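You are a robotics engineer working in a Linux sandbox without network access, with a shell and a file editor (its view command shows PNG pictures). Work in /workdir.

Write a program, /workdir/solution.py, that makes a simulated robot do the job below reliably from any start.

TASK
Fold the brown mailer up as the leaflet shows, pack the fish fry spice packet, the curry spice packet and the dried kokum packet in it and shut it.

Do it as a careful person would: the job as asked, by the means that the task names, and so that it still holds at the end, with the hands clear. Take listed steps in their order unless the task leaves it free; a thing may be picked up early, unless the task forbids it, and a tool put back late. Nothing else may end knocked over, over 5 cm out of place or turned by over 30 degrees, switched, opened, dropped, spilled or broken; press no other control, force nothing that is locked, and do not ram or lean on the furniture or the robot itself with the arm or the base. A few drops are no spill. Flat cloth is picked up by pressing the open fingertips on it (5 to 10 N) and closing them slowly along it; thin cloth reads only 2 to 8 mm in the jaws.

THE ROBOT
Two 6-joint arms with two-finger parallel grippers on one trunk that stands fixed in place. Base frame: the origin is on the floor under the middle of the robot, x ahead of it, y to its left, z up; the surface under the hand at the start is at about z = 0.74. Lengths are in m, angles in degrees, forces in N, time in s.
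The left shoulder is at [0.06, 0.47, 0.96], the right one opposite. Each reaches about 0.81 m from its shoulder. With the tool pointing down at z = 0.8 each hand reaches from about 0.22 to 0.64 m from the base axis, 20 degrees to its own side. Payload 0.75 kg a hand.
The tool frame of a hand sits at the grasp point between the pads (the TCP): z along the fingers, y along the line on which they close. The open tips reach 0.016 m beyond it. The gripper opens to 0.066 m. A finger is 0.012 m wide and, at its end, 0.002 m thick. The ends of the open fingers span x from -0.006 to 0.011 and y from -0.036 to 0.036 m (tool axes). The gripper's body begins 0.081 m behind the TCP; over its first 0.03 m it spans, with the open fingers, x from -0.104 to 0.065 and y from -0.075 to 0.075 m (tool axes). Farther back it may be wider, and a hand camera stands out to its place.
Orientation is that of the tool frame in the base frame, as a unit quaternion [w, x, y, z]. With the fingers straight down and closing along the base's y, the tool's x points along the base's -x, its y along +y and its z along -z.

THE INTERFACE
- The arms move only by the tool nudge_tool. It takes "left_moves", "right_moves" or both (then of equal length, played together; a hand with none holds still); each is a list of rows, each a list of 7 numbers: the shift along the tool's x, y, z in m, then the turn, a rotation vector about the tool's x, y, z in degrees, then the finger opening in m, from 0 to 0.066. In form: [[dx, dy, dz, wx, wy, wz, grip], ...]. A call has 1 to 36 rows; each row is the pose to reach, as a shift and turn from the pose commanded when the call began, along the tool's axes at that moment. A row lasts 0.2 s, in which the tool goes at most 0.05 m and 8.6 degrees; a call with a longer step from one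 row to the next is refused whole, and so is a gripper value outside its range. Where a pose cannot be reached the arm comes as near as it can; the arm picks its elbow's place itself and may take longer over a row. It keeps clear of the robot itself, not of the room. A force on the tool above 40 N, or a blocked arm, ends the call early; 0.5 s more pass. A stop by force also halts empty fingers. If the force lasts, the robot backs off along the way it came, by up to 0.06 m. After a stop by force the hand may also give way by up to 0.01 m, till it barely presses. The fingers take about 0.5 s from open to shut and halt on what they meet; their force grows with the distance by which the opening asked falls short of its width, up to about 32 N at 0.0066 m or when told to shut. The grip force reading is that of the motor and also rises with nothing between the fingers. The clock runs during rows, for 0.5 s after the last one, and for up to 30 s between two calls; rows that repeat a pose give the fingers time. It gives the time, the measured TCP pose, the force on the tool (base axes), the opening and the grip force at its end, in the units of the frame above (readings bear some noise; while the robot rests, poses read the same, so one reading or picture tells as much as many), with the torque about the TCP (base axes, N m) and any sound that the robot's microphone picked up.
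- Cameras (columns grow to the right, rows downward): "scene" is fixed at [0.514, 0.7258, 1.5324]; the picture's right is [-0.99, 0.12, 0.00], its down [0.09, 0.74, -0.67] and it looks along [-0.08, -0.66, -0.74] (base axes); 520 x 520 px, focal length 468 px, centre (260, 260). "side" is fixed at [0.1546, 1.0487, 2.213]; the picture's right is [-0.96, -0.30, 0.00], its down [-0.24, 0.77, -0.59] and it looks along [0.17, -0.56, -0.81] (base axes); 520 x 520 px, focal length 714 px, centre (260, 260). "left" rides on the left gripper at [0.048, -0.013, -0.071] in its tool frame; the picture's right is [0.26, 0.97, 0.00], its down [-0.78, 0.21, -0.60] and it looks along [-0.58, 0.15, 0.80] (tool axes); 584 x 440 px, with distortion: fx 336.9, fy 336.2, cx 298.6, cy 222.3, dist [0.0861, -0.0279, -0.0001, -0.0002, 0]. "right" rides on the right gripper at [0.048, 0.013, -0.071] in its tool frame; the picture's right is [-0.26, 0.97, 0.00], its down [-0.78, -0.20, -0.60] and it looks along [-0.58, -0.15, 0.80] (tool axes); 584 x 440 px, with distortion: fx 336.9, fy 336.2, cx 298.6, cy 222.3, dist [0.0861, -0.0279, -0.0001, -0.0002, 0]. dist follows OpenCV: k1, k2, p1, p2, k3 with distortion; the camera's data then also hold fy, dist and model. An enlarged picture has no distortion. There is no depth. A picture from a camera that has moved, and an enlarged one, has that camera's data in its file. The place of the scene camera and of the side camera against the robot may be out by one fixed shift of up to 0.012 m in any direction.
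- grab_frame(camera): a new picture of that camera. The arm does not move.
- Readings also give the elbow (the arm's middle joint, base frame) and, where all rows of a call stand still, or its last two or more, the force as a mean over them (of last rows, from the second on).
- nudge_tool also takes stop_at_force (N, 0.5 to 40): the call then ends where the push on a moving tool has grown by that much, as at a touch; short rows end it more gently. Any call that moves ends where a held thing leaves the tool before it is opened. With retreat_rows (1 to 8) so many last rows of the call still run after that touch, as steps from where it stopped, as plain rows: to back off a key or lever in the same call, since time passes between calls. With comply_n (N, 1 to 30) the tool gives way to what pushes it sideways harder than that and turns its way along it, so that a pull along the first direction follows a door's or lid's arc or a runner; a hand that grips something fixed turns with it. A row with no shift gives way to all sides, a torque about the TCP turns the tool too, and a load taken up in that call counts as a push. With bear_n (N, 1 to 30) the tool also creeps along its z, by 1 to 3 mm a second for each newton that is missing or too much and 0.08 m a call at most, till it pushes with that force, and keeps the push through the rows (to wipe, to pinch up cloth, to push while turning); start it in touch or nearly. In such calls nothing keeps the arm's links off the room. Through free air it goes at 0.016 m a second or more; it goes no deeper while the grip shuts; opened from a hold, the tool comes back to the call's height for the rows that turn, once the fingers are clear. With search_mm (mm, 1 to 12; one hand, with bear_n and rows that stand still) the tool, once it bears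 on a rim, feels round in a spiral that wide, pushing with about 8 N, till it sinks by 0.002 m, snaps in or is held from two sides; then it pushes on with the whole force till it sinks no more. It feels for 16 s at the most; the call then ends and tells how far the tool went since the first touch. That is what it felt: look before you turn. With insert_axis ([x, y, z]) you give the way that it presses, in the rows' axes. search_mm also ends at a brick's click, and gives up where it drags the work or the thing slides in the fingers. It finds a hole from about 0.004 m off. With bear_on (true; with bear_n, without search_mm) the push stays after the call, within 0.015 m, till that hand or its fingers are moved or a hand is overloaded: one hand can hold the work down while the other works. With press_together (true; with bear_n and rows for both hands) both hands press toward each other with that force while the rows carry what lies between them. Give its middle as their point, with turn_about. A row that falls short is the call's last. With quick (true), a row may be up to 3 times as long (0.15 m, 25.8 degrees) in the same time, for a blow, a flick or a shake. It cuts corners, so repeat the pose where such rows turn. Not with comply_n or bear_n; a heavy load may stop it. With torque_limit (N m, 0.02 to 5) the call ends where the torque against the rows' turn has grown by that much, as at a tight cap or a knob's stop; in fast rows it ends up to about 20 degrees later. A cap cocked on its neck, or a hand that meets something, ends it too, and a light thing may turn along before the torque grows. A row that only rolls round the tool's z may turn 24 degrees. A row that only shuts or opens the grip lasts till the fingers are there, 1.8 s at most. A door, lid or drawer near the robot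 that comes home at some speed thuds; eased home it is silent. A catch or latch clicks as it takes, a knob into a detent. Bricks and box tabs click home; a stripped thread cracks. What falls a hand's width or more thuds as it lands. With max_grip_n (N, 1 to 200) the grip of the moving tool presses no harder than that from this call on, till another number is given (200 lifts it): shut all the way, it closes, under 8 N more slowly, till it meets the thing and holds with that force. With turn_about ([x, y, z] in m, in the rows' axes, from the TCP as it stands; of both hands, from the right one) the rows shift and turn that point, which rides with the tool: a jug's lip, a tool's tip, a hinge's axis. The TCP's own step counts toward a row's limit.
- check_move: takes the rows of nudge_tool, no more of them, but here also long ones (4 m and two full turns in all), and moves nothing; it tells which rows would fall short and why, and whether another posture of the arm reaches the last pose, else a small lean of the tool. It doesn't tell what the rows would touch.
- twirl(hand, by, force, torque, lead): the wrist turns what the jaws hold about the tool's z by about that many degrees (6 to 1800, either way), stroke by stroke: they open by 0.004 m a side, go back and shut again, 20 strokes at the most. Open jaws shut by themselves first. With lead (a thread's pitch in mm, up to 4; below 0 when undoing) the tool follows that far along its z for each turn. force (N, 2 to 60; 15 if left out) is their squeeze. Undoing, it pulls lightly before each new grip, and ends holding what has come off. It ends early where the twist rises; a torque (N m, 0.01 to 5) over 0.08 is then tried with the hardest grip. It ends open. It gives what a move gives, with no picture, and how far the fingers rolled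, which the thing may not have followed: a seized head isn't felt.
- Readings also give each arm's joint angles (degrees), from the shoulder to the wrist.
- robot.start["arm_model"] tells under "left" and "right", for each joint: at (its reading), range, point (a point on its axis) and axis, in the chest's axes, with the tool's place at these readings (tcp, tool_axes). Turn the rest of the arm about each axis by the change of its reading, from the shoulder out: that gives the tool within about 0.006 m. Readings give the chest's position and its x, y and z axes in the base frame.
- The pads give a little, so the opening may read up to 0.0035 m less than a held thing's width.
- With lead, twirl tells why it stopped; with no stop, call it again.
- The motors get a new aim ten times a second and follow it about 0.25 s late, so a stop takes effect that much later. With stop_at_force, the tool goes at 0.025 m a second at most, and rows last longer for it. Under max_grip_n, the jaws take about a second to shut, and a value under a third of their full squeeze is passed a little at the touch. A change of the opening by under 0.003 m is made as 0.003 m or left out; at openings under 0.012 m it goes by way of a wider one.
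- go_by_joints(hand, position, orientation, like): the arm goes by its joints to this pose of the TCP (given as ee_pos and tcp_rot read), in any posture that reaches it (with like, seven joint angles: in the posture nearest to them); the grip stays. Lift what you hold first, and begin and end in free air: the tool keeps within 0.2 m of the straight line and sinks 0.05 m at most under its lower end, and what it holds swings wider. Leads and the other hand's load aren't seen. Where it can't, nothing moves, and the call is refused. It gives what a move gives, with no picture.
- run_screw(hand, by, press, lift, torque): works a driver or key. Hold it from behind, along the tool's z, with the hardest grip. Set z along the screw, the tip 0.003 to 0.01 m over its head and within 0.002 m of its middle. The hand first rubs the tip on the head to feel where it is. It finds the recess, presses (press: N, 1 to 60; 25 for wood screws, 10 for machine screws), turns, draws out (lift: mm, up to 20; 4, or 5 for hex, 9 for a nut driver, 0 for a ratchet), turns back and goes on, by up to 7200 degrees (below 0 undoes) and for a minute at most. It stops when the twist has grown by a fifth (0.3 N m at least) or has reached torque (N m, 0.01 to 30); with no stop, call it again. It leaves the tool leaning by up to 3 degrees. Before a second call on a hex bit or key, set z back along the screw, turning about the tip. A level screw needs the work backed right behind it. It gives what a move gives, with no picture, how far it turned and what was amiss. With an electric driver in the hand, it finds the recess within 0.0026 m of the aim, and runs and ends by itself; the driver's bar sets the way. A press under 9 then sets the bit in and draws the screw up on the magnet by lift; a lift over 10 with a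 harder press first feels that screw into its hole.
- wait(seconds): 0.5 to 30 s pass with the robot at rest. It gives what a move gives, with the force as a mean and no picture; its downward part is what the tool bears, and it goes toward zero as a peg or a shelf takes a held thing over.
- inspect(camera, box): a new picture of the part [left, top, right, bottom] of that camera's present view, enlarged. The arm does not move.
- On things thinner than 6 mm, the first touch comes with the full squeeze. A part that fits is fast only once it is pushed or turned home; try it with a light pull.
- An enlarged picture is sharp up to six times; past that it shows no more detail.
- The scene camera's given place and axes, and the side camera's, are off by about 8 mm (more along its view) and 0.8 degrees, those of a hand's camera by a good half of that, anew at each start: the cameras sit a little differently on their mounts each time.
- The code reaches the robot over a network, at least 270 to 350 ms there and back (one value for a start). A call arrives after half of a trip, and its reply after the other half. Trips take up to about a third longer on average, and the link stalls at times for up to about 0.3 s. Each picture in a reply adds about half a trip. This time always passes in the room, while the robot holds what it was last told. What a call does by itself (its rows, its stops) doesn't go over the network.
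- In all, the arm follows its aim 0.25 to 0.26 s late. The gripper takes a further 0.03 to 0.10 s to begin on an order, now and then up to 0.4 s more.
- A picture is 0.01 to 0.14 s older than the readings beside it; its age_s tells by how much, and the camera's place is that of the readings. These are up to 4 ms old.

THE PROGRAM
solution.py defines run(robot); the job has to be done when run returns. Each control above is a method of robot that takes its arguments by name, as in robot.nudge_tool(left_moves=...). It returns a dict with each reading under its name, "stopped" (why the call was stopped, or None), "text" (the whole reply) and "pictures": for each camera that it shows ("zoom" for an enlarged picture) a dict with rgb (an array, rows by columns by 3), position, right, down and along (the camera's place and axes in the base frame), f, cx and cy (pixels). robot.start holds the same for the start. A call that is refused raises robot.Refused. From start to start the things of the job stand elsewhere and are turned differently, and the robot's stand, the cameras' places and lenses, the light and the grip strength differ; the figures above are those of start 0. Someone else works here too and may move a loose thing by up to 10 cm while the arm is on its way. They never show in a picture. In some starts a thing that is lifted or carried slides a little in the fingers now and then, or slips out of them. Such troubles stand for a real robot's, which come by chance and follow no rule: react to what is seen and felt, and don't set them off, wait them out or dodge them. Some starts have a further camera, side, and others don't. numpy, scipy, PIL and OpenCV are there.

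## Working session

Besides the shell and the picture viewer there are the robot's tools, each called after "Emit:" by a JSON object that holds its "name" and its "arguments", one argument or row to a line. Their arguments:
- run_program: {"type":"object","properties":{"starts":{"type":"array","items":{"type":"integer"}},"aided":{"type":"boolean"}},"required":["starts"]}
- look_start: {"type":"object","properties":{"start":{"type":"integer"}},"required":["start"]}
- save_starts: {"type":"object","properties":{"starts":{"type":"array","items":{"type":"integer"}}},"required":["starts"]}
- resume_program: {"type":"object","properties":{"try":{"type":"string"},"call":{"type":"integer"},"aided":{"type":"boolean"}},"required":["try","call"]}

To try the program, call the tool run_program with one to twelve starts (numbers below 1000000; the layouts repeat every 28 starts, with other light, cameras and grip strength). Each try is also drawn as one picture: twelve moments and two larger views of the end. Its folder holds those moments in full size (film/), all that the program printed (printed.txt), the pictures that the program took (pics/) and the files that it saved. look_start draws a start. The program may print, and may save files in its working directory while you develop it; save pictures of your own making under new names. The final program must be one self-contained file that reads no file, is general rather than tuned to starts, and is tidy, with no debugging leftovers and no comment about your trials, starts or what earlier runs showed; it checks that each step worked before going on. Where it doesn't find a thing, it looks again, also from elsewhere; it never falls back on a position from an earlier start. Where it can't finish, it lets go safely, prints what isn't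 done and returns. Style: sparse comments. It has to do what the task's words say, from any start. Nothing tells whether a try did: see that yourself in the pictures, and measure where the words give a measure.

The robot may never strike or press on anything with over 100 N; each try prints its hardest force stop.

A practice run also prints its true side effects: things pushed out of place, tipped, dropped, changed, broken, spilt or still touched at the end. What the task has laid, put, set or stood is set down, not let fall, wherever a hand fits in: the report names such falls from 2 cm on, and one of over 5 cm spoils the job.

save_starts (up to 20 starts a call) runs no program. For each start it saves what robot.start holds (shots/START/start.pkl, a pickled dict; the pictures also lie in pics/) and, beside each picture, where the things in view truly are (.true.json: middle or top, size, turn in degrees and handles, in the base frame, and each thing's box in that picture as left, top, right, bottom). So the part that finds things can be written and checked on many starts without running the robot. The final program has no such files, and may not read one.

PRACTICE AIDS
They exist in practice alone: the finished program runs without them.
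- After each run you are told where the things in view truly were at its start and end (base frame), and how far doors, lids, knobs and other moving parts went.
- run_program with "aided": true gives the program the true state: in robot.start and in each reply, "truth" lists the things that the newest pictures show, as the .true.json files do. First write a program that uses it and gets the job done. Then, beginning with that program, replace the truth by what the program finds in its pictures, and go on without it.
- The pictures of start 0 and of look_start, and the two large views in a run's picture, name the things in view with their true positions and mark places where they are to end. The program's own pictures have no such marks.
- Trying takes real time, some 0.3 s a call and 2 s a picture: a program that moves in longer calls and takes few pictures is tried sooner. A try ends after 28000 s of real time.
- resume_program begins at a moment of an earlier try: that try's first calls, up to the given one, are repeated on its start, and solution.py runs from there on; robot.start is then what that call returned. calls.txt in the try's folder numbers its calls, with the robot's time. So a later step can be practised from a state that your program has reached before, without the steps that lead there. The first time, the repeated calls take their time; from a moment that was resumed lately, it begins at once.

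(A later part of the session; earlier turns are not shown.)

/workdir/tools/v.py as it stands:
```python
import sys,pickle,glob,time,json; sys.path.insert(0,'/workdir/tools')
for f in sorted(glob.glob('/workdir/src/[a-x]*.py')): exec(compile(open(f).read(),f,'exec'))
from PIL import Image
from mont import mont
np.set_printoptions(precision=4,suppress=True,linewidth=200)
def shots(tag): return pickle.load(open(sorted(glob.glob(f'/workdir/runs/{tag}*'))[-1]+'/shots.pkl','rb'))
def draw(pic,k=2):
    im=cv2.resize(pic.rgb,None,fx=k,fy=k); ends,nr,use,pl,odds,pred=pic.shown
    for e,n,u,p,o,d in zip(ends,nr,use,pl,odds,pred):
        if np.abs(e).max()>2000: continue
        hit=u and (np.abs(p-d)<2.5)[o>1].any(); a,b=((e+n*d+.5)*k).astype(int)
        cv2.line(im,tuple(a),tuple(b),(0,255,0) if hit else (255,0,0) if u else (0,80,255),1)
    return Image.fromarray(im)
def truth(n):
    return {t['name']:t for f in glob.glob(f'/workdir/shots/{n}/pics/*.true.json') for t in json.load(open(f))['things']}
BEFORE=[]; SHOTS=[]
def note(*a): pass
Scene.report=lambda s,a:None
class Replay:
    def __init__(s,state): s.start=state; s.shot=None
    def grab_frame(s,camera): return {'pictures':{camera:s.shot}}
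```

```bash
cd /workdir && cat src/m_steps.py
```

```text
# ---------------------------------------------------------------- the job

class Job:
    """Points and leans are given in the mailer's frame for the left hand, and are mirrored for the right."""

    def __init__(self, robot):
        self.rig = Rig(robot)
        self.left, self.right = self.rig.left, self.rig.right
        self.scene = Scene(self.rig)

    def place(self, point, pose=None):
        x, y, yaw = self.scene.pose if pose is None else pose
        return np.array([x, y, TABLE]) + rot_z(yaw) @ point

    def towards(self, arm, vector):
        return rot_z(self.scene.pose[2]) @ (np.array(vector, float) * [1, arm.side, 1])

    def at(self, arm, point, lean, grip=0.0, finger=0):
        """Pose with one fingertip, or the middle between both, at a point."""
        mirror = np.diag([1, arm.side, 1])
        axes = rot_z(self.scene.pose[2]) @ mirror @ (tool(*lean) if np.ndim(lean) == 1 else lean) @ mirror
        return self.place(mirror @ point) - axes @ (TIP + [0, arm.side * finger * grip / 2, 0]), axes, grip

    def view(self, arm, point, heading, slant, distance):
        """Pose from which the hand's camera sees a point between the open fingers."""
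        p, axes, _ = self.at(arm, point, (heading, slant - 27))
        sight = np.array([-0.455, 0.117 * arm.side, 0.883])
        p = p + axes @ (TIP - sight * distance - [0.048, -0.013 * arm.side, -0.071])
        wrist = (p - axes[:, 2] * arm.HAND - arm.shoulder) * [1, 1, 0]
        span = np.linalg.norm(wrist)
        farthest = np.sqrt(0.58 ** 2 - (p[2] - axes[2, 2] * arm.HAND - arm.shoulder[2]) ** 2)
        return p - wrist * max(0, 1 - farthest / span), axes, OPEN

    def look(self, arm, *view, still=False, **options):
        if view:
            arm.travel(self.view(arm, *view))
        if not still:
            self.scene.loosen()
        return self.scene.look(arm, **options)

    def press(self, poses, force):
        """Bring hands down on what lies at their poses and keep them pressing: {arm: pose}."""
        poses = {arm: (p + UP * lowest(axes), axes, grip) for arm, (p, axes, grip) in poses.items()}
        self.rig.go({arm: [(p + UP * 0.008, *rest)] for arm, (p, *rest) in poses.items()})
        self.rig.go({arm: [pose] for arm, pose in poses.items()}, push=-UP * force, step=0.004)
        for _ in range(3):
            gaps = {arm: max(0, arm.aim[0][2] - arm.read()[0][2]) for arm in poses}
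            if max(gaps.values()) < 0.002:
                return
            self.rig.go({arm: [arm.shifted(-UP * gap)] for arm, gap in gaps.items()}, push=-UP * force)

    def hold(self, arm, point, lean, force=18):
        pose = self.at(arm, point, lean)
        arm.travel((pose[0] + UP * 0.09, *pose[1:]))
        self.press({arm: pose}, force)

    def leave(self, *arms, height=0.1):
        self.rig.go({arm: [(arm.read()[0] + UP * z, *arm.aim[1:]) for z in (0, 0.004, height)] for arm in arms})

    def slide(self, goal, left_pins, right_pins):
        """Pin flat parts of the mailer with both hands and move it to goal (x, y, yaw)."""
        start = self.scene.pose
        steps = np.linspace(start, start + 1.1 * (goal - start), 5)
        paths = {}
        for arm, pins in ((self.left, left_pins), (self.right, right_pins)):
            for pin in pins:
                path = [arm.pointing(self.place([*pin, 2 * HALF], step)) for step in steps]
                if all(p[0] > 0.25 and arm.solve(p, axes) is not None for p, axes, _ in path):
                    paths[arm] = path
                    break
            else:
                raise Trouble('the mailer is out of reach')
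        self.rig.travel({arm: (path[0][0] + UP * 0.09, *path[0][1:]) for arm, path in paths.items()})
        self.press({arm: path[0] for arm, path in paths.items()}, 9)
        moves = {arm: (arm.sent, []) for arm in paths}
        heights = {arm: arm.read()[0][2] - path[0][0][2] - lowest(path[0][1]) for arm, path in paths.items()}
        for i in range(5):
            for arm, path in paths.items():
                p, axes, grip = path[i]
                way = (path[max(i, 1)][0] - path[max(i, 1) - 1][0]) * [1, 1, 0]
                moves[arm][1].extend(arm.rows([(p + UP * (heights[arm] + lowest(axes)), axes, grip)], step=0.01,
                                              push=9 * (0.55 * way / (np.linalg.norm(way) + 0.002) - UP), dwell=0.2))
            count = max(len(rows) for _, rows in moves.values())
            for _, rows in moves.values():
                rows.extend(rows[-1:] * (count - len(rows)))
        self.rig.play(moves)
        self.leave(*paths)
        self.scene.expect_pose(goal, 0.005 + 0.15 * np.linalg.norm((goal - start)[:2]), 2 + 0.15 * abs(goal - start)[2])

    def near(self, goal):
        return np.abs((self.scene.pose - goal) / [0.012, 0.01, 4]).max() < 1

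    def pry(self, edge, length, angle):
        """Slide an open left fingertip along the table against a flat flap's edge and lift that by friction."""
        arm, way = self.left, self.towards(self.left, (0, -1, 0))
        p, axes, _ = self.at(arm, (*edge, 0), (-90, 7, -90), OPEN, 1)
        goal = self.place((*edge, 0))

        def pose(ahead, height):
            return p + way * ahead + UP * height, axes, OPEN

        arm.travel(pose(-0.011, 0.07))
        arm.go(pose(-0.011, 0.02), pose(-0.009, 0.008), step=0.015)
        arm.go(pose(-0.007, 0), push=-UP * 4, step=0.003)
        floor = min(0.001, (arm.tip(1) - goal)[2])
        L = []; rec = lambda: L.append('%.1f/%.1f' % tuple((arm.tip(1) - goal) @ np.column_stack([way, UP]) * 1e3)); rec()  #dev
        arm.go(pose(0, floor), push=way * 8 - UP * 3.5, step=0.002, dwell=0.2)
        rec()  #dev
        ahead, start, rows = np.clip((arm.tip(1) - goal) @ way, 0, 0.004), arm.sent, []
        for a in np.radians(np.r_[0, 4, 9:angle:8, angle]):
            rows += arm.rows([pose(ahead + length * (1 - np.cos(a)), floor + length * np.sin(a))],
                             push=7 * (way * np.cos(a) - UP * np.sin(a)))
        self.rig.play({arm: (start, rows)})
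        rec(); self.mark('pried ' + ' '.join(L))  #dev
        arm.go(arm.shifted(-way * 0.004 + UP * 0.002), arm.shifted(-way * 0.025 + UP * 0.02))

    def lift_flap(self, creases, edge, length, angle):
        """Pry a flap on the left up until its creases stay bent."""
        view = (*edge, 0), -45, 45, 0.22
        for _ in range(4):
            self.pry(edge, length, angle)
            self.look(self.left, *view, **{name: (0, 24 / len(creases)) for name in creases})
            if sum(self.scene.angles[name] for name in creases) > 15:
                return
        raise Trouble('a flap stays flat on the table')

    def find(self):
        self.scene.expect_pose((0.35, 0.18, 0), 0.1, 30)
        self.right.jump((np.array([0.3, -0.2, 1.0]), tool(45), OPEN))
        self.left.jump(self.view(self.left, (0.04, 0, 0), -35, 25, 0.42))
        self.look(self.left, search=True)
        self.look(self.left, (0.05, 0, 0), -80, 50, 0.3, still=True)
        self.look(self.left, (0.08, 0.03, 0), 0, 40, 0.26, still=True)
        self.left.travel(self.view(self.left, (0.05, 0, 0), -60, 45, 0.4))
        yaw = self.scene.pose[2]
        self.look(self.right, (0.03, 0.05, 0), yaw - 90, 55, 0.3, still=True)
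        self.look(self.right, (0.03, 0.08, 0), yaw - 35, 45, 0.27, still=True)

    def square_up(self):
        goal = np.array([np.clip(self.scene.pose[0] - 0.02, 0.295, 0.34), 0.25, 0])
        for _ in range(4):
            if self.near(goal):
                return
            self.slide(goal, [(0.175, 0.12), (0.09, 0.12), (0, 0.14)], [(0, -0.215), (0, -0.14), (0.088, -0.12), (0, -0.07)])
            self.look(self.left, (0.08, 0.05, 0), -50, 35, 0.32, search=True)

    def by_flap(self, name, point, skew, **angles):
        """Pose of the left hand that pinches a flap on the left, for these crease angles."""
        axes, shift = frames(angles)[name]
        return self.at(self.left, axes @ [*point, 0] + shift, axes @ tool(skew - 90, 90, -90))

    def by_wing(self, *stations):
        return [self.by_flap('lwing', (0.18, 0.12), -max(0, back + lid - 30) / 2, back=back, lid=lid, lwing=wing)
                for back, lid, wing in stations]

    def pinch(self, pose):
        """Take a flap on the left between the fingertips, coming from the left."""
        arm, (p, axes, _) = self.left, pose
        away = self.towards(arm, (0, 0.045, 0))
        arm.travel((p + away + UP * 0.04, axes, 0.036))
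        arm.go((p + away, axes, 0.036), (p, axes, 0.036), step=0.015)
        arm.go((p, axes, 0.0), dwell=0.4)
        self.mark('pinched %.1f' % (arm.width() * 1e3))  #dev

    def unpinch(self, *poses):
        arm = self.left
        self.mark('farthest')  #dev
        arm.go(*poses, step=0.02)
        arm.go(arm.shifted(grip=0.036))
        arm.go(arm.shifted(self.towards(arm, (0, 0.07, 0.03))))

    def lead(self, there, dwell, back):
        """Pinch a flap at the first pose, lead it there, pause, and let it go on the way back."""
        self.pinch(there[0])
        self.left.go(*there[1:], step=0.02, dwell=dwell)
        self.unpinch(*back)

    def lift_wing(self):
        self.hold(self.right, (0.09, 0.12, 0.003), (-58, 42, 0))
        self.look(self.left)
        self.lift_flap(['lwing'], (0.182, 0.1555), 0.0631, 54)
        self.leave(self.right, height=0.03)

    def raise_back(self):
        self.hold(self.right, (max(-0.01, 0.305 - self.scene.pose[0]), 0.05, 0.003), (-50, 42, 0))
        self.look(self.left)
        self.lead(self.by_wing((0, 0, 45), (20, 7, 40), (45, 7, 30), (70, 3, 20), (100, -10, 10)), 2,
                  self.by_wing((70, -5, 15), (50, -3, 20)))
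        self.leave(self.right)
        self.scene.expect(8, lid=-3, lwing=10)
        self.look(self.left, (0.06, 0.03, 0.04), -60, 50, 0.32, back=(0, 25, 45))

    def move_out(self):
        goal = np.array([0.39, 0.25, -6])
        for _ in range(3):
            if self.near(goal):
                return
            self.slide(goal, [(0, 0.225)], [(0, -0.215)])
            self.look(self.left, (0.04, 0.03, 0.04), -60, 50, 0.32)

    def set_back(self):
        self.hold(self.right, (-0.028, 0.06, 0.003), (-62, 45, 0))
        self.look(self.left)
        now = self.scene.angles
        self.lead(self.by_wing((now['back'], now['lid'], 22), (75, -5, 15), (92, -12, 10), (112, -30, 5), (132, -48, 0), (158, -68, -10)),
                  8, self.by_wing((135, -58, -10), (110, -48, -10), (84, -35, -5)))
        self.leave(self.right, height=0.04)
        self.scene.expect(10, lid=-30, lwing=0, rwing=-5, lbe=-15, rbe=-15)
        self.look(self.left, (0.04, 0.03, 0.05), -60, 55, 0.32, back=(45, 65, 82))
        zoom(self)  #dev

    def pushing(self, arm, angles, name, edge, depth, lean, grip, finger, aside=0):
        """Pose in which a finger's flank bears on a panel's free edge, or its tip on the panel's outer face."""
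        axes, shift = frames(angles)[name]
        heading, tilt = lean
        flank = tool(heading, tilt + (5 if finger > 0 else -20))[:, 2]
        way = flank if flank @ axes[:, 2] < 0 else axes @ rot_z(heading)[:, 0]
        tip = axes @ [*edge, -HALF] + shift + depth * way - 0.003 * (finger < 0) * tool(heading, tilt + 90)[:, 2]
        return self.at(arm, tip, rot_y(-aside) @ tool(heading, tilt, -90), grip, finger)

    def sweep_front(self):
        arm = self.left
        path = [self.pushing(arm, {'front': a}, 'front', (-0.125, -0.025), min(0.014, 0.0735 * np.radians(a) - 0.005),
                             (0, np.interp(a, (50, 135), (6, 28))), np.interp(a, (70, 120), (OPEN, 0.03)), 1)
                for a in np.linspace(self.scene.angles['front'], 146, 12)]
        start = path[0][0] + self.towards(arm, (-0.008, 0, 0))
        arm.travel((start + UP * 0.06, *path[0][1:]))
        arm.go((start, *path[0][1:]), step=0.02)
        arm.go(*path, step=0.015, dwell=6)
        self.mark('front held')  #dev
        arm.go(*path[:3:-1], (path[4][0] + self.towards(arm, (-0.01, 0, 0.07)), *path[4][1:]), step=0.02)

    def lift_front(self):
        def by_ear(*stations):
            return [self.by_flap('lfe', (-0.092, 0.123), 0.6 * front, front=front, lfe=ear) for front, ear in stations]

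        self.hold(self.right, (0.018, 0.068, 0.003), (-76, 46, 0))
        self.look(self.left, (-0.06, 0.1, 0), -60, 40, 0.26)
        self.lift_flap(['lfe'], (-0.085, 0.148), 0.048, 66)
        self.lead(by_ear((0, 50), (25, 50), (50, 45), (68, 35)), 1, by_ear((45, 30), (32, 28)))
        self.scene.expect(8, lfe=22)
        self.look(self.left, (-0.06, 0.03, 0.02), -70, 45, 0.26, front=(0, 28))

    def raise_front(self):
        self.leave(self.right, height=0.01)
        self.press({self.right: self.at(self.right, (0.024, 0.093, 0.003), (-76, 45, 0))}, 18)
        self.look(self.left)
        self.sweep_front()
        self.leave(self.right, height=0.002)
        self.right.go(self.right.shifted(self.towards(self.right, (0, 0.09, 0.06))))
        self.scene.expect(15, lfe=-10, rfe=-15)
        self.look(self.left, (-0.01, 0.03, 0.04), -70, 50, 0.3, front=(15, 40, 60, 82))
        zoom(self)  #dev

    def hold_front(self):
        arm, lean = self.right, (-90, 45, 0)
        p, axes, grip = self.at(arm, on(self.scene.angles, 'front', -0.107, 0.065), lean, 0.05)
        arm.travel((p - 0.05 * axes[:, 2], axes, grip))
        arm.go((p, axes, grip))
        pose = self.at(arm, (-0.0515, 0.065, 0.056), lean)
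        arm.go(pose, step=0.004, dwell=0.6)
        arm.go(pose, push=-UP * 8)
        self.scene.expect(3, front=88)
        self.scene.expect_pose()
        self.look(self.left, (0, 0.07, 0.03), -80, 50, 0.27)

    def fold_ear(self, arm, end):
        """Push an ear (end: 1 back, -1 front) round with one finger and pinch it flat against its wall."""
        def pose(angle, radius, gap):
            c, s = np.cos(np.radians(angle)), np.sin(np.radians(angle))
            inside = radius * s - 0.004 * c
            return self.at(arm, (end * (0.0515 - inside), 0.1 + radius * c + 0.004 * s, 0.014), (-90, 50, 0),
                           max(0, inside + gap), -end)

        path = [pose(a, 0.03, 0.014) for a in (-45, -10, 20, 45, 70, 90, 110)] + [pose(135, 0.025, 0.008)]
        p, axes, _ = self.at(arm, (end * 0.05, 0.084, 0.014), (-90, 50, 0))
        out = self.towards(arm, (0, 0.05, 0.02))
        arm.travel((path[0][0] + out, *path[0][1:]))
        arm.go(*path, step=0.012)
        self.mark('ear round')  #dev
        arm.go((p, axes, 0.0), step=0.006, dwell=1)
        self.mark('ear pinched')  #dev
        arm.go(*path[:4:-1], (path[5][0] + out, *path[5][1:]), step=0.012)
        self.mark('ear free')  #dev

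    def left_ears(self):
        for end, name in ((1, 'lbe'), (-1, 'lfe')):
            self.fold_ear(self.left, end)
            self.look(self.left, (0, 0.09, 0.03), -90, 40, 0.25, **{name: (0, 50, 75, 100)})

    def rolling(self, arm, stations, depth=0.024):
        """Poses that lead an inner wall through stations (outer wall, knee, tilt, opening)."""
        return [self.pushing(arm, {'lout': out, 'ltop': knee / 4, 'lin': knee * 3 / 4}, 'lin', (-0.018, 0.2555), depth,
                             (-90, tilt), grip, -1, 6) for out, knee, tilt, grip in stations]

    def astride(self, arm, y, z, grip=0.0, finger=0):
        return self.at(arm, (-0.018, y, z), rot_y(-6) @ tool(-90, 0, -90), grip, finger)

    def roll_over(self, arm, *stations):
        """Roll a side wall over its ears, ending with the fingers astride it."""
        path = self.rolling(arm, [*stations, (70, 65, 15, 0.05), (85, 80, 5, OPEN), (90, 100, 0, OPEN),
                                  (90, 120, 0, 0.056), (90, 140, 0, 0.044), (90, 160, 0, 0.028)])
        start = path[0][0] + self.towards(arm, (0, 0.012, 0.002))
        arm.travel((start + UP * 0.06, *path[0][1:]))
        arm.go((start, *path[0][1:]))
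        arm.go(*path, step=0.012)
        self.mark('rolled')  #dev

    def fork(self, arm, upper, lower, height):
        """Pose with one fingertip on a side wall's top and the other against its inner wall."""
        across = np.array([0.042, upper - lower, 0.022])
        width = np.linalg.norm(across)
        y = across / width
        z = rot(y * np.radians(25)) @ np.cross(y, [0, -1, 0])
        z /= np.linalg.norm(z)
        return self.at(arm, (0.034, upper, height), np.column_stack([np.cross(y, z), y, z]), width, 1)

    def latch(self, arm):
        """Press a rolled wall's top down and its inner wall home, until the tab clicks."""
        def push(outward, down):
            return self.towards(arm, (0, outward, -down))

        def m(t):  #dev
            R = rot_z(-self.scene.pose[2]); o = self.place([0, 0, 0])  #dev
            self.mark('%s up %s low %s F %s' % (t, (R @ (arm.tip(1) - o) * 1e3).round(1), (R @ (arm.tip(-1) - o) * 1e3).round(1), arm.force().round()))  #dev
        for upper in (0.103, 0.105, 0.101):
            self.rig.clicks = 0
            arm.go(self.astride(arm, 0.1, 0.026, 0.03), step=0.008)
            m('astride')  #dev
            arm.go(self.astride(arm, 0.1, 0.029), dwell=0.6)
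            m('pinched')  #dev
            offset = np.clip((arm.read()[0] - arm.aim[0]) @ self.towards(arm, (0, 1, 0)), -0.003, 0.003)
            raised = [self.astride(arm, 0.09, 0.03, 0.02, -1), self.astride(arm, 0.09, 0.06, 0.05, -1)]
            hover = self.fork(arm, upper + offset, 0.091 + offset, 0.089)
            arm.go(*raised, step=0.012)
            arm.go(hover, push=push(3.5, 0), step=0.012)
            m('hover')  #dev
            arm.go(self.fork(arm, upper + offset, 0.091 + offset, 0.081), push=push(4, 4), step=0.002)
            m('landed')  #dev
            for lower in (0.0925 + offset, 0.0955 + offset):
                arm.go(self.fork(arm, 0.1 + offset, lower, 0.08), push=push(4, 5), step=0.001, turn=2)
                m('closed')  #dev
                arm.go(self.fork(arm, 0.1 + offset, lower, 0.077), push=push(7, 24), step=0.0005, dwell=0.4)
                m('pressed %d' % self.rig.clicks)  #dev
                if self.rig.clicks or arm.tip(1)[2] < TABLE + 0.07:
                    break
            arm.go(hover, step=0.004)
            if self.rig.clicks:
                name = arm.name[0]
                self.scene.expect(0.5, **{name + 'out': 90, name + 'top': 82, name + 'in': 97.5, name + 'fe': 89.5, name + 'be': 89.5})
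                self.scene.expect(1, front=89, back=88.5)
                return
            arm.go(raised[1], step=0.012)
        raise Trouble(f'the {arm.name} side wall does not latch')

    def left_side(self):
        arm = self.left
        self.look(arm, (0, 0.17, 0), -80, 35, 0.27)
        self.lift_flap(['ltop', 'lin'], (-0.026, 0.2555), 0.0757, 70)
        self.roll_over(arm, (0, 26, 30, 0), (0, 40, 30, 0), (0, 55, 30, 0), (25, 60, 30, 0), (50, 60, 25, 0.02))

    def left_latch(self):
        self.latch(self.left)
        self.left.go(self.left.shifted(UP * 0.02), self.left.shifted(self.towards(self.left, (0, 0.04, 0.04))))
        self.right.go(self.right.shifted(grip=0.03))
        self.right.go(self.right.shifted(-0.09 * self.right.aim[1][:, 2]))

    def take_wall(self):
        """Take the mailer by its finished left wall."""
        arm = self.left
        self.look(arm, (0, 0, 0.03), -70, 35, 0.3)
        arm.travel(self.astride(arm, 0.1, 0.11, 0.036))
        arm.go(self.astride(arm, 0.1, 0.04, 0.036), step=0.015)
        arm.go(self.astride(arm, 0.1, 0.04), dwell=0.4)
        self.mark('wall held %.1f' % (arm.width() * 1e3))  #dev
        if not 0.005 < arm.width() < 0.013:
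            raise Trouble('the left wall is not in the grip')
        self.held = arm.read()[0] - arm.aim[0]
        self.carry(self.scene.pose)

    def carry(self, goal, tip=0):
        """Move the mailer by its left wall to goal, and stand it there or tip it on its left edge."""
        arm, start, edge = self.left, self.scene.pose, np.array([0, 0.1045, 0])
        turn = rot([-np.radians(tip), 0, 0])
        point = edge + turn @ ([-0.018, 0.1, 0.04] - edge) + UP * self.held[2]
        path = []
        for pose in np.linspace(start, goal, 4)[1:]:
            self.scene.expect_pose(pose)
            path.append(self.at(arm, point, turn @ rot_y(-6) @ tool(-90, 0, -90)))
        if tip or np.any(goal != start):
            arm.go(*[(p + UP * 0.002, *rest) for p, *rest in path], step=0.015, turn=3, dwell=0.2)
        if not tip:
            arm.go(path[-1], push=-UP * 8, step=0.002)
        self.mark('carried')  #dev

    def right_ears(self):
        arm = self.right
        self.carry(np.array([0.36, 0.25, -4]))
        self.look(arm, (0, 0.09, 0.03), -70, 55, 0.25)
        for end, name in ((1, 'rbe'), (-1, 'rfe')):
            self.fold_ear(arm, end)
            self.look(arm, (0, 0.09, 0.03), -90, 55, 0.25, **{name: (0, 50, 75, 100)})

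    def raise_right(self):
        """Tip the mailer so that a finger gets under its right flap, and bend that up."""
        arm = self.right

        def under(y, z):
            return self.at(arm, (-0.018, y, z), tool(-90, 42, -90))

        self.carry(self.scene.pose, 12)
        arm.travel(under(0.28, 0.08))
        arm.go(under(0.265, 0.024), under(0.232, 0.022), under(0.228, 0.046), step=0.012)
        self.mark('under')  #dev
        self.carry(self.scene.pose)
        path = self.rolling(arm, [(30, 14, 42, 0), (45, 25, 42, 0), (60, 45, 42, 0)], 0.03)
        arm.go(*path, step=0.012, dwell=0.6)
        self.mark('raised')  #dev
        arm.go(*path[1::-1], under(0.27, 0.08), step=0.02)
        self.scene.expect(8, rtop=2, rin=15)
        self.look(arm, (0, 0.14, 0.04), -40, 50, 0.28, rout=(0, 30))

    def right_side(self):
        arm = self.right
        arm.travel((np.array([0.3, -0.22, 0.95]), tool(45), OPEN))
        self.carry(np.array([0.33, 0.095, 2]))
        self.left.go(self.left.shifted(grip=0.036))
        self.leave(self.left, height=0.07)
        self.look(self.left, (0, -0.04, 0.04), -80, 40, 0.3)
        self.hold(self.left, (-0.01, 0.091, 0.072), (-75, 55, 0), 12)
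        self.look(arm, (0, 0.1, 0.04), -40, 45, 0.28)
        now = self.scene.angles
        self.roll_over(arm, (now['rout'], now['rtop'] + now['rin'], 30, 0), (45, 45, 28, 0), (55, 58, 22, 0.02))

    def right_latch(self):
        self.latch(self.right)
        self.leave(self.left, self.right, height=0.07)
        zoom(self)  #dev

    STAGES = (find, square_up, lift_wing, raise_back, move_out, set_back, lift_front, raise_front, hold_front, left_ears,
              left_side, left_latch, take_wall, right_ears, raise_right, right_side, right_latch)
```

```bash
cd /workdir && cat src/z_dev.py src/x_exp.py; cat tools/c.py; cat nt lg zm
```

```text
import pickle, sys, traceback, base64
np.set_printoptions(precision=4,suppress=True,linewidth=200)
LOG=open('log.txt','w'); NOTE=open('notes.txt','w'); SHOTS=[]; CALLS=[]; T={}; SEEN=[]; BEFORE=[]; CHECK={}
SHORT={'front wall':'front','back wall':'back','lid':'lid','tuck flap':'tuck'}
for _s in('left','right'): SHORT.update({f'{_s} {a}':_s[0]+b for a,b in(('front ear','fe'),('back ear','be'),('outer wall','out'),('wall top','top'),('inner wall','in'),('lid wing','wing'))})
KNOWN={'stopped','text','clock','chest position','chest axes','pictures','truth','stops so far'}
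def say(*a): print(*a,file=LOG,flush=True)
def note(*a): say('##',*a); print(*a,file=NOTE,flush=True)
def absorb(r):
    if r.get('truth'): SEEN[:]=[]
    for t in r.get('truth') or []:
        n=t['name'].replace('brown mailer ',''); n=SHORT.get(n,n); T[n]=t; SEEN.append(n)
def tangles(): return ' '.join('%s=%.0f'%(n,T[n]['now']) for n in sorted(SEEN) if abs(T[n].get('now',0))>1.5)
def tframe():
    m=T['brown mailer']; return np.array([*m['centre'][:2],TABLE]),(m['yaw']+90+90)%180-90
def tbox(): return '%.0f %.0f %.0f %.0f/%.0f'%(*(np.array(T['brown mailer']['centre'])-[0,0,.7415])*1e3,tframe()[1],T['brown mailer'].get('tilt',0)) if 'brown mailer' in SEEN else ''
class Spy:
    def __init__(s,robot): s.r=robot; s.start=robot.start; s.Refused=robot.Refused; s.last=robot.start; absorb(robot.start)
    def __getattr__(s,name):
        def call(**k):
            r=getattr(s.r,name)(**k); absorb(r); d={a:b for a,b in r.items() if a not in('pictures','text')}; d['call']=(name,k); CALLS.append(d)
            if 'left_ee_pos' in r: s.last=d
            for p in r.get('pictures',{}).values(): SHOTS.append(dict(cam=k.get('camera'),box=k.get('box'),pic=p,r={a:b for a,b in s.last.items() if a!='pictures'},n=len(CALLS),T={n:T[n] for n in SEEN}))
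            return r
        return call
def _log(s,arms):
    r=s.state
    for a in arms: say(len(CALLS),'%.0fs'%r['clock'],a.name[0],(a.read()[0]*1e3).round().astype(int),((a.read()[0]-a.aim[0])*1e3).round().astype(int),'F',a.force().round().astype(int),'w%.1f'%(a.width()*1e3),r['stopped'] or '',*[f'{k}: {v}' for k,v in r.items() if k not in KNOWN and not k.startswith(('left','right'))],'|',tbox(),tangles())
    for k,v in r.items():
        if 'out of reach' in k: note(len(CALLS),'REACH',k[:5],v[:150])
Rig.log=_log
def _mark(s,tag,cam=None):
    if cam: s.rig.robot.grab_frame(camera=cam)
    note(len(CALLS),tag,'|',tbox(),tangles())
Job.mark=_mark
def _report(s,arm):
    d=(s.pose-[*tframe()[0][:2],tframe()[1]])*[1e3,1e3,1] if 'brown mailer' in SEEN else s.pose*[1e3,1e3,1]; sd=np.sqrt(np.diag(s.cov))[33:]
    A=[f"{n}={a:.0f}"+(f"({T[n]['now']:.0f})" if n in SEEN else '')+('?'*int(e>3)) for (n,a),e in zip(s.angles.items(),sd) if abs(a)>2.5 or n in SEEN and abs(T[n]['now'])>2.5]
    note(len(CALLS),'look',arm.name[0],'/'.join(map(str,s.scores)),'%.0f %.0f %.1f'%tuple(d),*A)
Scene.report=_report
def zoom(job,cam='side',size=.22):
    P=job.pics; cam=cam if cam in P else 'scene'; c=P[cam]; d=job.place([0,0,.06])-c['position']; z=d@c['along']; u=c['f']*(d@c['right'])/z+c['cx']; v=c['f']*(d@c['down'])/z+c['cy']; w=min(250,c['f']*size/z)
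    u=np.clip(u,w,520-w); v=np.clip(v,w,520-w); job.rig.robot.inspect(camera=cam,box=[int(u-w),int(v-w),int(u+w),int(v+w)])
def _plain(o): return {k:v for k,v in vars(o).items() if k not in('rig','scene','left','right','picture','mounted','robot')}
def checkpoint(j,name):
    st={k:v for k,v in j.rig.state.items() if k not in('pictures','text','truth','arm_model')}
    CHECK[name]=pickle.dumps(dict(n=len(CALLS),job=_plain(j),scene=_plain(j.scene),left=_plain(j.left),right=_plain(j.right),state=st,mounted=[a.name for a in j.scene.mounted]))
    pickle.dump(CHECK,open('check.pkl','wb')); note(len(CALLS),'%.0fs'%st['clock'],'>>',name)
def run(robot):
    try:
        spy=Spy(robot); stages=[f for f in Job.STAGES]; names=[f.__name__ for f in stages]; first=0
        if RESUME:
            c=pickle.loads(base64.b64decode(RESUME[1])); spy.start=spy.last=c['state']; j=Job(spy); first=names.index(RESUME[0]); CALLS.extend([None]*c['n'])
            for o,k in((j,'job'),(j.scene,'scene'),(j.left,'left'),(j.right,'right')): vars(o).update(c[k])
            j.scene.mounted={getattr(j,h) for h in c['mounted']}
        else: j=Job(spy); j.pics={k:{a:b for a,b in p.items() if a!='rgb'} for k,p in robot.start['pictures'].items()}
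        for f in stages[first:]:
            checkpoint(j,f.__name__)
            if f.__name__==STOP: break
            f(j)
        else: checkpoint(j,'end')
    except Exception as e:
        note('FAILED',repr(e)[:200],[(f.name,f.lineno) for f in traceback.extract_tb(e.__traceback__)][1:]); print('FAILED',repr(e)[:100])
    finally: pickle.dump(SHOTS,open('shots.pkl','wb')); pickle.dump(CALLS,open('log.pkl','wb')); pickle.dump(BEFORE,open('before.pkl','wb'))
def exp(self):
    a = self.right
    def m(t):
        R = rot_z(-self.scene.pose[2]); o = self.place([0, 0, 0])
        self.mark('%s near %s far %s F %s click %d' % (t, (R @ (a.tip(1) - o) * 1e3).round(1), (R @ (a.tip(-1) - o) * 1e3).round(1), a.force().round(), self.rig.clicks))
    def P(y, z, T, g=0.0, f=0): return self.at(a, (-0.018, y, z), rot_y(-6) @ tool(-90, T, -90), g, f)
    self.rig.clicks = 0
    a.go(P(0.1, 0.03, 0, 0.05), P(0.1, 0.012, 0, 0.05), step=0.008); m('astride')
    a.go(P(0.1, 0.014, 0), dwell=0.6); m('pinched')
    a.go(P(0.0955, 0.02, 0, 0.02, -1), step=0.003); m('open')
    a.go(P(0.099, 0.02, 0, 0.02, -1), push=self.towards(a, (0, 3, 0)), step=0.001); m('pushed')
    a.go(P(0.099, 0.012, 0, 0.02, -1), push=self.towards(a, (0, 3, -4)), step=0.001); m('dragged')
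    if self.rig.clicks: return
    a.go(P(0.1, 0.014, 4, 0.018)); a.go(P(0.1, 0.014, 4), dwell=0.4); m('clamp')
    for T in (0, -4, -8, -12):
        a.go(P(0.1, 0.014, T), push=-UP * 8, turn=1); m(T)
        if self.rig.clicks: return
Job.STAGES += (exp,)
# clearances of designed poses, in the mailer's frame
exec(open('/workdir/tools/v.py').read())
import model as Mo, b as Bb
from scipy.spatial import cKDTree
def job(pose):
    j=Job(Replay(pickle.load(open('/workdir/shots/0/start.pkl','rb')))); j.scene.x[30:33]=pose; return j
def local(j,pose): R=rot_z(-j.scene.pose[2]); return R@(pose[0]-j.place([0,0,0])),R@pose[1],pose[2]
def cl(j,arm,pose,A,skip=.012,lim=12,other=None):
    p,R,w=local(j,pose); d=Mo.clear(p,R,w,A,arm.name,skip); q=arm.solve(*pose[:2]); X=pose[0]+Mo.cloud(w,arm.name)[0]@pose[1].T
    d['plat']=np.maximum(X[:,0]-.175,X[:,2]-.83).min()
    if other: o=j.left if arm is j.right else j.right; d['hand']=cKDTree(other[0]+Mo.cloud(other[2],o.name)[0]@other[1].T).query(X)[0].min()-.005
    return ' '.join('%s=%.0f'%(n,v*1e3) for n,v in d.items() if v*1e3<lim)+' | '+('NO IK' if q is None else ' '.join('%.0f'%x for x in q[2:]))
#!/bin/bash
for d in $(ls -d /workdir/runs/${1}* | tail -${2:-1}); do echo "== $(basename $d)"; sed 's/  */ /g; s/\[ /[/g; s/ \]/]/g; s/\b0\./\./g' $d/notes.txt | cut -c1-260; done
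#!/bin/bash
d=$(ls -d /workdir/runs/* | tail -1); [ -n "$2" ] && d=$(ls -d /workdir/runs/$2* | tail -1)
tail -n +${1:-1} $d/log.txt | sed 's/  */ /g; s/\[ /[/g; s/ \]/]/g; s/\b0\./\./g' | cut -c1-300
#!/usr/bin/env python3
# ./zm [runprefix] [first] [last]: zoom pictures of a run side by side
import sys,glob
from PIL import Image
a=sys.argv[1:]; d=sorted(glob.glob('/workdir/runs/'+(a[0] if a and a[0]!='l' else '')+'*'))[-1]
F=sorted(glob.glob(d+'/pics/*zoom.png')); F=F[int(a[1]) if len(a)>1 else -2:int(a[2]) if len(a)>2 else None]
w=min(520,1400//min(len(F),4)); n=min(len(F),4); m=Image.new('RGB',(w*n,w*((len(F)+n-1)//n)))
for i,f in enumerate(F): m.paste(Image.open(f).resize((w,w)),(w*(i%n),w*(i//n)))
m.save('/workdir/view/m1.png'); print(len(F))
```

```bash
cd /workdir && cat tools/dry.py tools/model.py tools/v.py tools/tab.py tools/sv.py tools/ov.py; ls runs | tail -8; nproc; free -g
```

```text
import sys,pickle,json,glob,os,numpy as np
sys.path.insert(0,'/workdir/tools')
from b import *
class Fake:
    class Refused(Exception): pass
    def __init__(s,n):
        s.start=pickle.load(open(f'/workdir/shots/{n}/start.pkl','rb'))
        s.T={t['name']:t for f in glob.glob(f'/workdir/shots/{n}/pics/*.true.json') for t in json.load(open(f))['things']}
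        s.c={h:(np.array(s.start[h+'_ee_pos']),quatR(s.start[h+'_tcp_rot'])) for h in SIDE}; s.w={h:.066 for h in SIDE}; s.n=0; s.t=0; s.job=None
    def rep(s):
        r=dict(s.start); s.n+=1; r['stopped']=None; r['clock']=s.t; r['heard']='click'
        for h in SIDE:
            a=getattr(s.job,h); p,R,w=a.aim; x,y,z,k=Rot.from_matrix(R).as_quat()
            r[h+'_ee_pos']=list(p); r[h+'_tcp_rot']=[k,x,y,z]; r[h+'_width']=max(w,.008); r[h+'_joint angles']=list(np.insert(a.q,2,0))
        return r
    def nudge_tool(s,left_moves=None,right_moves=None,**k):
        m=left_moves or right_moves; s.t+=len(m)*.2+.85; assert len(m)<=36
        return s.rep()
    def go_by_joints(s,hand,**k):
        s.t+=2; a=getattr(s.job,hand); a.aim=(*a.links(a.q)[:2],a.aim[2]); return s.rep()
    def wait(s,seconds): s.t+=seconds; return s.rep()
    def grab_frame(s,camera): s.t+=.5; return {'pictures':{camera:s.start['pictures'][camera]}}
    def inspect(s,camera,box): return s.grab_frame(camera)
def dry(n,hook=None):
    os.makedirs('/tmp/dry',exist_ok=True); os.chdir('/tmp/dry'); f=Fake(n); G={}
    exec(compile(open('/workdir/solution.py').read(),'solution.py','exec'),G); G['RESUME']=None
    init=G['Job'].__init__
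    def i2(s,r): init(s,r); f.job=s
    G['Job'].__init__=i2
    def look(s,arm,search=False,**k):
        f.t+=.8
        if search and not hasattr(f,'found'): f.found=1; m=f.T['brown mailer']; s.expect_pose((*m['centre'][:2],(m['yaw']+180)%180-90))
        s.cov*=1e-4
        for a,v in k.items():
            if a in s.CREASES: s.expect(1,**{a:v[-1]})
        return True
    G['Scene'].look=look; G['print']=lambda *a,**k:print(*a,**k) if 'file' in k else None
    import model; from scipy.spatial import cKDTree
    W={}; play=G['Rig'].play
    def body(a,pose,h=.012):
        p,R,w=pose; C=model.cloud(w,a.name,h)[0]; X=p+C@R.T; q=ik(a.name,p,R)
        if q is None: return X,X
        e,wr=fk(a.name,q)[2:]; return X,np.linspace(e,wr,12)
    def play2(rig,moves,**k):
        st=[l for l in open('notes.txt') if '>>' in l][-1].split()[-1]; ln=[x.lineno for x in __import__('traceback').extract_stack() if x.name==st]
        for a,(s0,rows) in moves.items():
            o=rig.left if a is rig.right else rig.right
            for i in list(range(0,len(rows),2))+[len(rows)-1]:
                X,F=body(a,rows[i]); Y,H=body(o,moves[o][1][min(i,len(moves[o][1])-1)] if o in moves else o.aim)
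                d={'platform':np.maximum(X[:,0]-.175,X[:,2]-.83).min()-.005,'hands':min(cKDTree(Y).query(X)[0].min(),cKDTree(H).query(X)[0].min()-.03,cKDTree(Y).query(F)[0].min()-.03)-.012}
                for n,v in d.items():
                    if v<0: key=(st,*ln,a.name[0],n); W[key]=min(W.get(key,0),round(v*1e3))
        play(rig,moves,**k)
    if len(sys.argv)<4: G['Rig'].play=play2
    if hook: hook(G,f)
    G['run'](f); t=open('notes.txt').read()
    L=[l.strip() for l in open('log.txt') if l.startswith('LEAN')]
    return f,(t[t.find('FAILED'):].strip() if 'FAILED' in t else '')+(f' {len(L)}x '+max(L,key=lambda l:float(l.split()[2])) if L else '')+(f' {W}' if W else '')
if __name__=='__main__':
    K=set()
    for n in (range(28) if sys.argv[1]=='all' else map(int,sys.argv[1:])):
        f,e=dry(n)
        k=e[e.find("[('"):][:60] if 'FAILED' in e else e[4:16]
        if e and k not in K or sys.argv[1]!='all' or n==0: K.add(k); print(n,f.n,'calls %.0f s'%f.t,e)
import sys; sys.path.insert(0,'/workdir/tools')
from b import *
from PIL import Image, ImageDraw
def _panels():
    P={'base':(None,None,None,[(-.0515,-.103),(.0515,-.103),(.0515,.103),(-.0515,.103)])}
    rect=lambda x0,x1,y0,y1:[(x0,y0),(x1,y0),(x1,y1),(x0,y1)]
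    P['front']=('base',(-.0515,0),(0,1),rect(-.125,-.0515,-.1,.1))
    P['back']=('base',(.0515,0),(0,-1),rect(.0515,.125,-.1,.1))
    P['lid']=('back',(.125,0),(0,-1),rect(.125,.224,-.0924,.0924))
    P['tuck']=('lid',(.224,0),(0,-1),[(.224,-.088),(.272,-.088),(.286,-.082),(.292,-.068),(.292,.068),(.286,.082),(.272,.088),(.224,.088)])
    for n,s in (('l',1),('r',-1)):
        m=lambda Q,k=1:[(k*x,s*y) for x,y in Q]
        ear=[(.0545,.1),(.1225,.1),(.1225,.12),(.105,.148),(.0545,.148)]
        P[n+'fe']=('front',(0,s*.1),(s,0),m(ear,-1)); P[n+'be']=('back',(0,s*.1),(s,0),m(ear))
        P[n+'out']=('base',(0,s*.1032),(s,0),m(rect(-.053,.053,.1032,.1763)))
        P[n+'top']=(n+'out',(0,s*.1763),(s,0),m(rect(-.049,.049,.1763,.1833)))
        P[n+'in']=(n+'top',(0,s*.1833),(s,0),m([(-.049,.1833),(.049,.1833),(.0465,.2555),(-.0465,.2555)]))
        P[n+'wing']=('lid',(0,s*.0924),(s,0),m([(.127,.0924),(.217,.0924),(.194,.156),(.17,.155),(.143,.126)]))
    return P
PANELS=_panels()
def frames(A):
    F={}
    for n,(par,piv,ax,poly) in PANELS.items():
        if par is None: F[n]=(np.eye(3),np.array([0,0,.0015])); continue
        R,t=F[par]; Q=Rv(np.radians(A.get(n,0))*np.array([*ax,0.])); p=np.array([*piv,0.])
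        F[n]=(R@Q,t+R@(p-Q@p))
    return F
def _hp(poly):
    V=np.array(poly); E=np.roll(V,-1,0)-V; N=np.c_[E[:,1],-E[:,0]]; N/=np.linalg.norm(N,axis=1)[:,None]
    if (N@(V.mean(0))-(N*V).sum(1)).max()>0: N=-N
    return N,(N*V).sum(1)
HP={n:_hp(p[3]) for n,p in PANELS.items()}
def pdist(X,F,n):
    R,t=F[n]; L=(X-t)@R; N,c=HP[n]; d=(L[...,:2]@N.T-c).max(-1); z=np.abs(L[...,2])-.0015
    return np.where((d<0)&(z<0),np.maximum(d,z),np.hypot(np.maximum(d,0),np.maximum(z,0)))
def _box(x,y,z,h):
    ax=[np.linspace(a,b,int(np.ceil((b-a)/h))+1) for a,b in(x,y,z)]; G=np.stack(np.meshgrid(*ax,indexing='ij'),-1).reshape(-1,3)
    on=sum((G[:,i]==ax[i][0])|(G[:,i]==ax[i][-1]) for i in range(3))
    return G[on>=2]
def cloud(w,hand='left',h=.005):
    P=[];S=[]
    for s in np.arange(0,.0971,h*.8):
        x0,x1=-.006-.316*min(s,.076),.006+.276*min(s,.076); y0,y1=w/2+.052*s,w/2+.002+.36*min(s,.065)
        for k in(1,-1):
            for x in(x0,(x0+x1)/2,x1):
                for y in(y0,y1): P.append([x,k*y,.016-s]); S.append(s)
    cy=-.013*SIDE[hand]
    B=np.vstack([_box((-.025,.025),(-.075,.075),(-.107,-.081),h),_box((-.04,.03),(-.035,.035),(-.14,-.107),h*1.5),_box((-.108,-.06),(-.022,.022),(-.14,-.09),h),_box((-.06,-.03),(-.022,.022),(-.14,-.11),h*1.5),_box((.04,.065),(cy-.018,cy+.018),(-.097,-.071),h),_box((-.03,.03),(-.035,.035),(-.225,-.14),h*2)])
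    return np.vstack([P,B]),np.r_[S,np.full(len(B),.1)]
def clear(p,R,w,A,hand='left',skip=.012,only=None):
    C,S=cloud(w,hand); X=p+C@R.T; F=frames(A); X=X[S>=skip]
    d={n:pdist(X,F,n).min() for n in PANELS}; d['table']=X[:,2].min()
    return d
def show(scenes,out='/workdir/view/m1.png',views=((0,0),(90,0),(0,90)),px=220,k=520,c=(0,0,.1)):
    im=Image.new('RGB',(px*len(scenes),px*len(views)),'white'); D=ImageDraw.Draw(im)
    for i,(A,hands,*lab) in enumerate(scenes):
        F=frames(A)
        for j,(az,el) in enumerate(views):
            V=Rz(az)@Ry(el); f=lambda X:[(i*px+px/2-k*q[1],j*px+px/2-k*q[2]) for q in (np.atleast_2d(X)-c)@V]
            for n,pp in PANELS.items():
                R,t=F[n]; Q=f(np.c_[pp[3],np.zeros(len(pp[3]))]@R.T+t); D.line(Q+Q[:1],fill=(160,90,0))
            for p,R,w,h in hands:
                for u,v in f(p+cloud(w,h)[0]@R.T): D.point((u,v),fill=(0,0,200) if h=='left' else (0,120,0))
        if lab: D.text((i*px+3,3),str(lab[0]),fill='black')
    im.save(out)
def plan(way,hand,c,yaw,azs=range(-180,180,15),tilts=range(0,71,10),rolls=range(-180,180,45),cap=.02,lam=.00004,ign=()):
    """way: (tip point in box frame, tip offset y, opening, angles, ignored panels)"""
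    G=[(a,t,r) for a in azs for t in tilts for r in rolls if t>0 or a==list(azs)[0] or (a-list(azs)[0])<45]
    Rs=np.array([tool(*g) for g in G]); M=Rz(yaw); cost=[]; Q=[]; info=[]
    for P,y,w,A,ig in way:
        C,S=cloud(w,hand,.008); keep=S>=.008; sl=np.arange(.002,.05,.002); C=np.vstack([C[keep]-[0,y,.016],np.outer(sl,[0,0,-1])]); S=np.r_[S[keep],sl]; F=frames(A)
        q=[ik(hand,np.array(c)+M@(np.array(P)-R@[0,y,.016]),M@R) for R in Rs]; ok=np.array([x is not None and 12<x[4]<115 and abs(x[5])<160 and abs(x[3])<160 and x[2]>20 for x in q])
        X=(np.array(P)+np.einsum('gij,nj->gni',Rs[ok],C)).astype('f4'); allow=np.clip(S/.1,.05,1)
        d=X[...,2]/allow; W=X@M.T+c
        d=np.minimum(d,np.maximum(W[...,0]-.18,W[...,2]-.83)/allow)
        d=np.minimum(d,(.62+.4*X[...,2]-W[...,0])/allow)
        for n in PANELS:
            d=np.minimum(d,pdist(X,F,n)/allow+(S<.09)*(n in ig))
        cl=np.full(len(G),-9.); cl[ok]=d.min(1); info.append(cl)
        cost.append(np.where(ok,np.maximum(cap-cl,0)**2/cap,9)); Q.append(np.array([x if x is not None else np.zeros(6) for x in q]))
    acc=cost[0]; back=[]
    for i in range(1,len(way)):
        T=lam*np.sqrt(((Q[i][:,None]-Q[i-1][None])**2).sum(-1)); tot=acc[None]+T+T*T/.004; back.append(tot.argmin(1)); acc=tot.min(1)+cost[i]
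    j=acc.argmin(); path=[j]
    for b in back[::-1]: j=b[j]; path.append(j)
    path=path[::-1]
    for i,j in enumerate(path): print(np.array(way[i][0]).round(3),G[j],'clr %.0f best %.0f'%(info[i][j]*1e3,info[i].max()*1e3),Q[i][j].round(0))
    return [G[j] for j in path]
def on(A,n,x,y,z=0):
    R,t=frames(A)[n]; return R@[x,y,z]+t
import sys,pickle,glob,time,json; sys.path.insert(0,'/workdir/tools')
for f in sorted(glob.glob('/workdir/src/[a-x]*.py')): exec(compile(open(f).read(),f,'exec'))
from PIL import Image
from mont import mont
np.set_printoptions(precision=4,suppress=True,linewidth=200)
def shots(tag): return pickle.load(open(sorted(glob.glob(f'/workdir/runs/{tag}*'))[-1]+'/shots.pkl','rb'))
def draw(pic,k=2):
    im=cv2.resize(pic.rgb,None,fx=k,fy=k); ends,nr,use,pl,odds,pred=pic.shown
    for e,n,u,p,o,d in zip(ends,nr,use,pl,odds,pred):
        if np.abs(e).max()>2000: continue
        hit=u and (np.abs(p-d)<2.5)[o>1].any(); a,b=((e+n*d+.5)*k).astype(int)
        cv2.line(im,tuple(a),tuple(b),(0,255,0) if hit else (255,0,0) if u else (0,80,255),1)
    return Image.fromarray(im)
def truth(n):
    return {t['name']:t for f in glob.glob(f'/workdir/shots/{n}/pics/*.true.json') for t in json.load(open(f))['things']}
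BEFORE=[]; SHOTS=[]
def note(*a): pass
Scene.report=lambda s,a:None
class Replay:
    def __init__(s,state): s.start=state; s.shot=None
    def grab_frame(s,camera): return {'pictures':{camera:s.shot}}
import pickle,sys,glob,numpy as np
exec(open('/workdir/src/a_core.py').read()); exec(open('/workdir/src/b_model.py').read())
side=sys.argv[1]
for r in sys.argv[2:]:
  r,*lim=r.split(':'); T={}
  for i,c in enumerate(pickle.load(open(sorted(glob.glob('/workdir/runs/%s*'%r))[-1]+'/log.pkl','rb'))):
    if not c or 'left_ee_pos' not in c or lim and not int(lim[0])<=i+1<=int(lim[1]): continue
    T={t['name'][13:]:t.get('now') for t in c.get('truth') or []}
    try: A=dict(lout=T[side+' outer wall'],ltop=T[side+' wall top'],lin=T[side+' inner wall'])
    except KeyError: continue
    if A['ltop']+A['lin']>165: print(r,i+1,*A.values(),'tab y,z',(on(A,'lin',0,0.2585)[1:]*1e3).round(1),'Fz %.0f'%c[side+'_contact_force'][2],c.get('heard',''))
import pickle,sys,glob; sys.path.insert(0,'/workdir/tools')
from mont import mont
from PIL import Image
d=sorted(glob.glob('/workdir/runs/*'))[-1] if sys.argv[1]=='l' else glob.glob('/workdir/runs/%03d_*'%int(sys.argv[1]))[0]
S=pickle.load(open(d+'/shots.pkl','rb'))
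cols=int(sys.argv[2]); w=int(sys.argv[3])
if len(sys.argv)>4: S=eval(sys.argv[4])
ims=[]
for s in S:
    im=Image.fromarray(s['pic']['rgb']); k=min(584/im.width,500/im.height); im=im.resize((int(im.width*k),int(im.height*k))); B=Image.new('RGB',(584,500)); B.paste(im); ims.append(B)
mont(ims,'/workdir/view/m1.png',cols,w,[f"{s.get('n','')} {s['cam']}" for s in S])
# ov.py RUN i j ... : overlay of looks (index into before.pkl, negative from the end) refitted with the present code
exec(open('/workdir/tools/v.py').read())
def relook(tag,i,edit=None):
    d=sorted(glob.glob(f'/workdir/runs/{tag}*'))[-1]; S=pickle.load(open(d+'/shots.pkl','rb')); B=pickle.load(open(d+'/before.pkl','rb'))[i]; s=S[B['shot']]
    rp=Replay(s['r']); rp.shot=s['pic']; rig=Rig(rp); sc=Scene(rig); sc.x,sc.cov=B['x'].copy(),B['cov'].copy(); sc.mounted={rig.left,rig.right}
    if edit: edit(sc)
    sc.look(getattr(rig,s['cam']),**B.get('guesses',{})); return sc,s
if __name__=='__main__':
    ims=[]
    for i in sys.argv[2:]:
        sc,s=relook(sys.argv[1],int(i)); ims.append(draw(sc.picture)); print(s['n'],round(sc.score),sc.pose,{k:round(v) for k,v in sc.angles.items() if abs(v)>2})
    mont(ims,'/workdir/view/m1.png',min(2,len(ims)),760,sys.argv[2:])
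051_start23
052_start23
053_start23
054_start23
055_start23
056_start23
057_start23
058_start23
2
               total        used        free      shared  buff/cache   available
Mem:               3           0           3           0           0           3
Swap:              0           0           0
```

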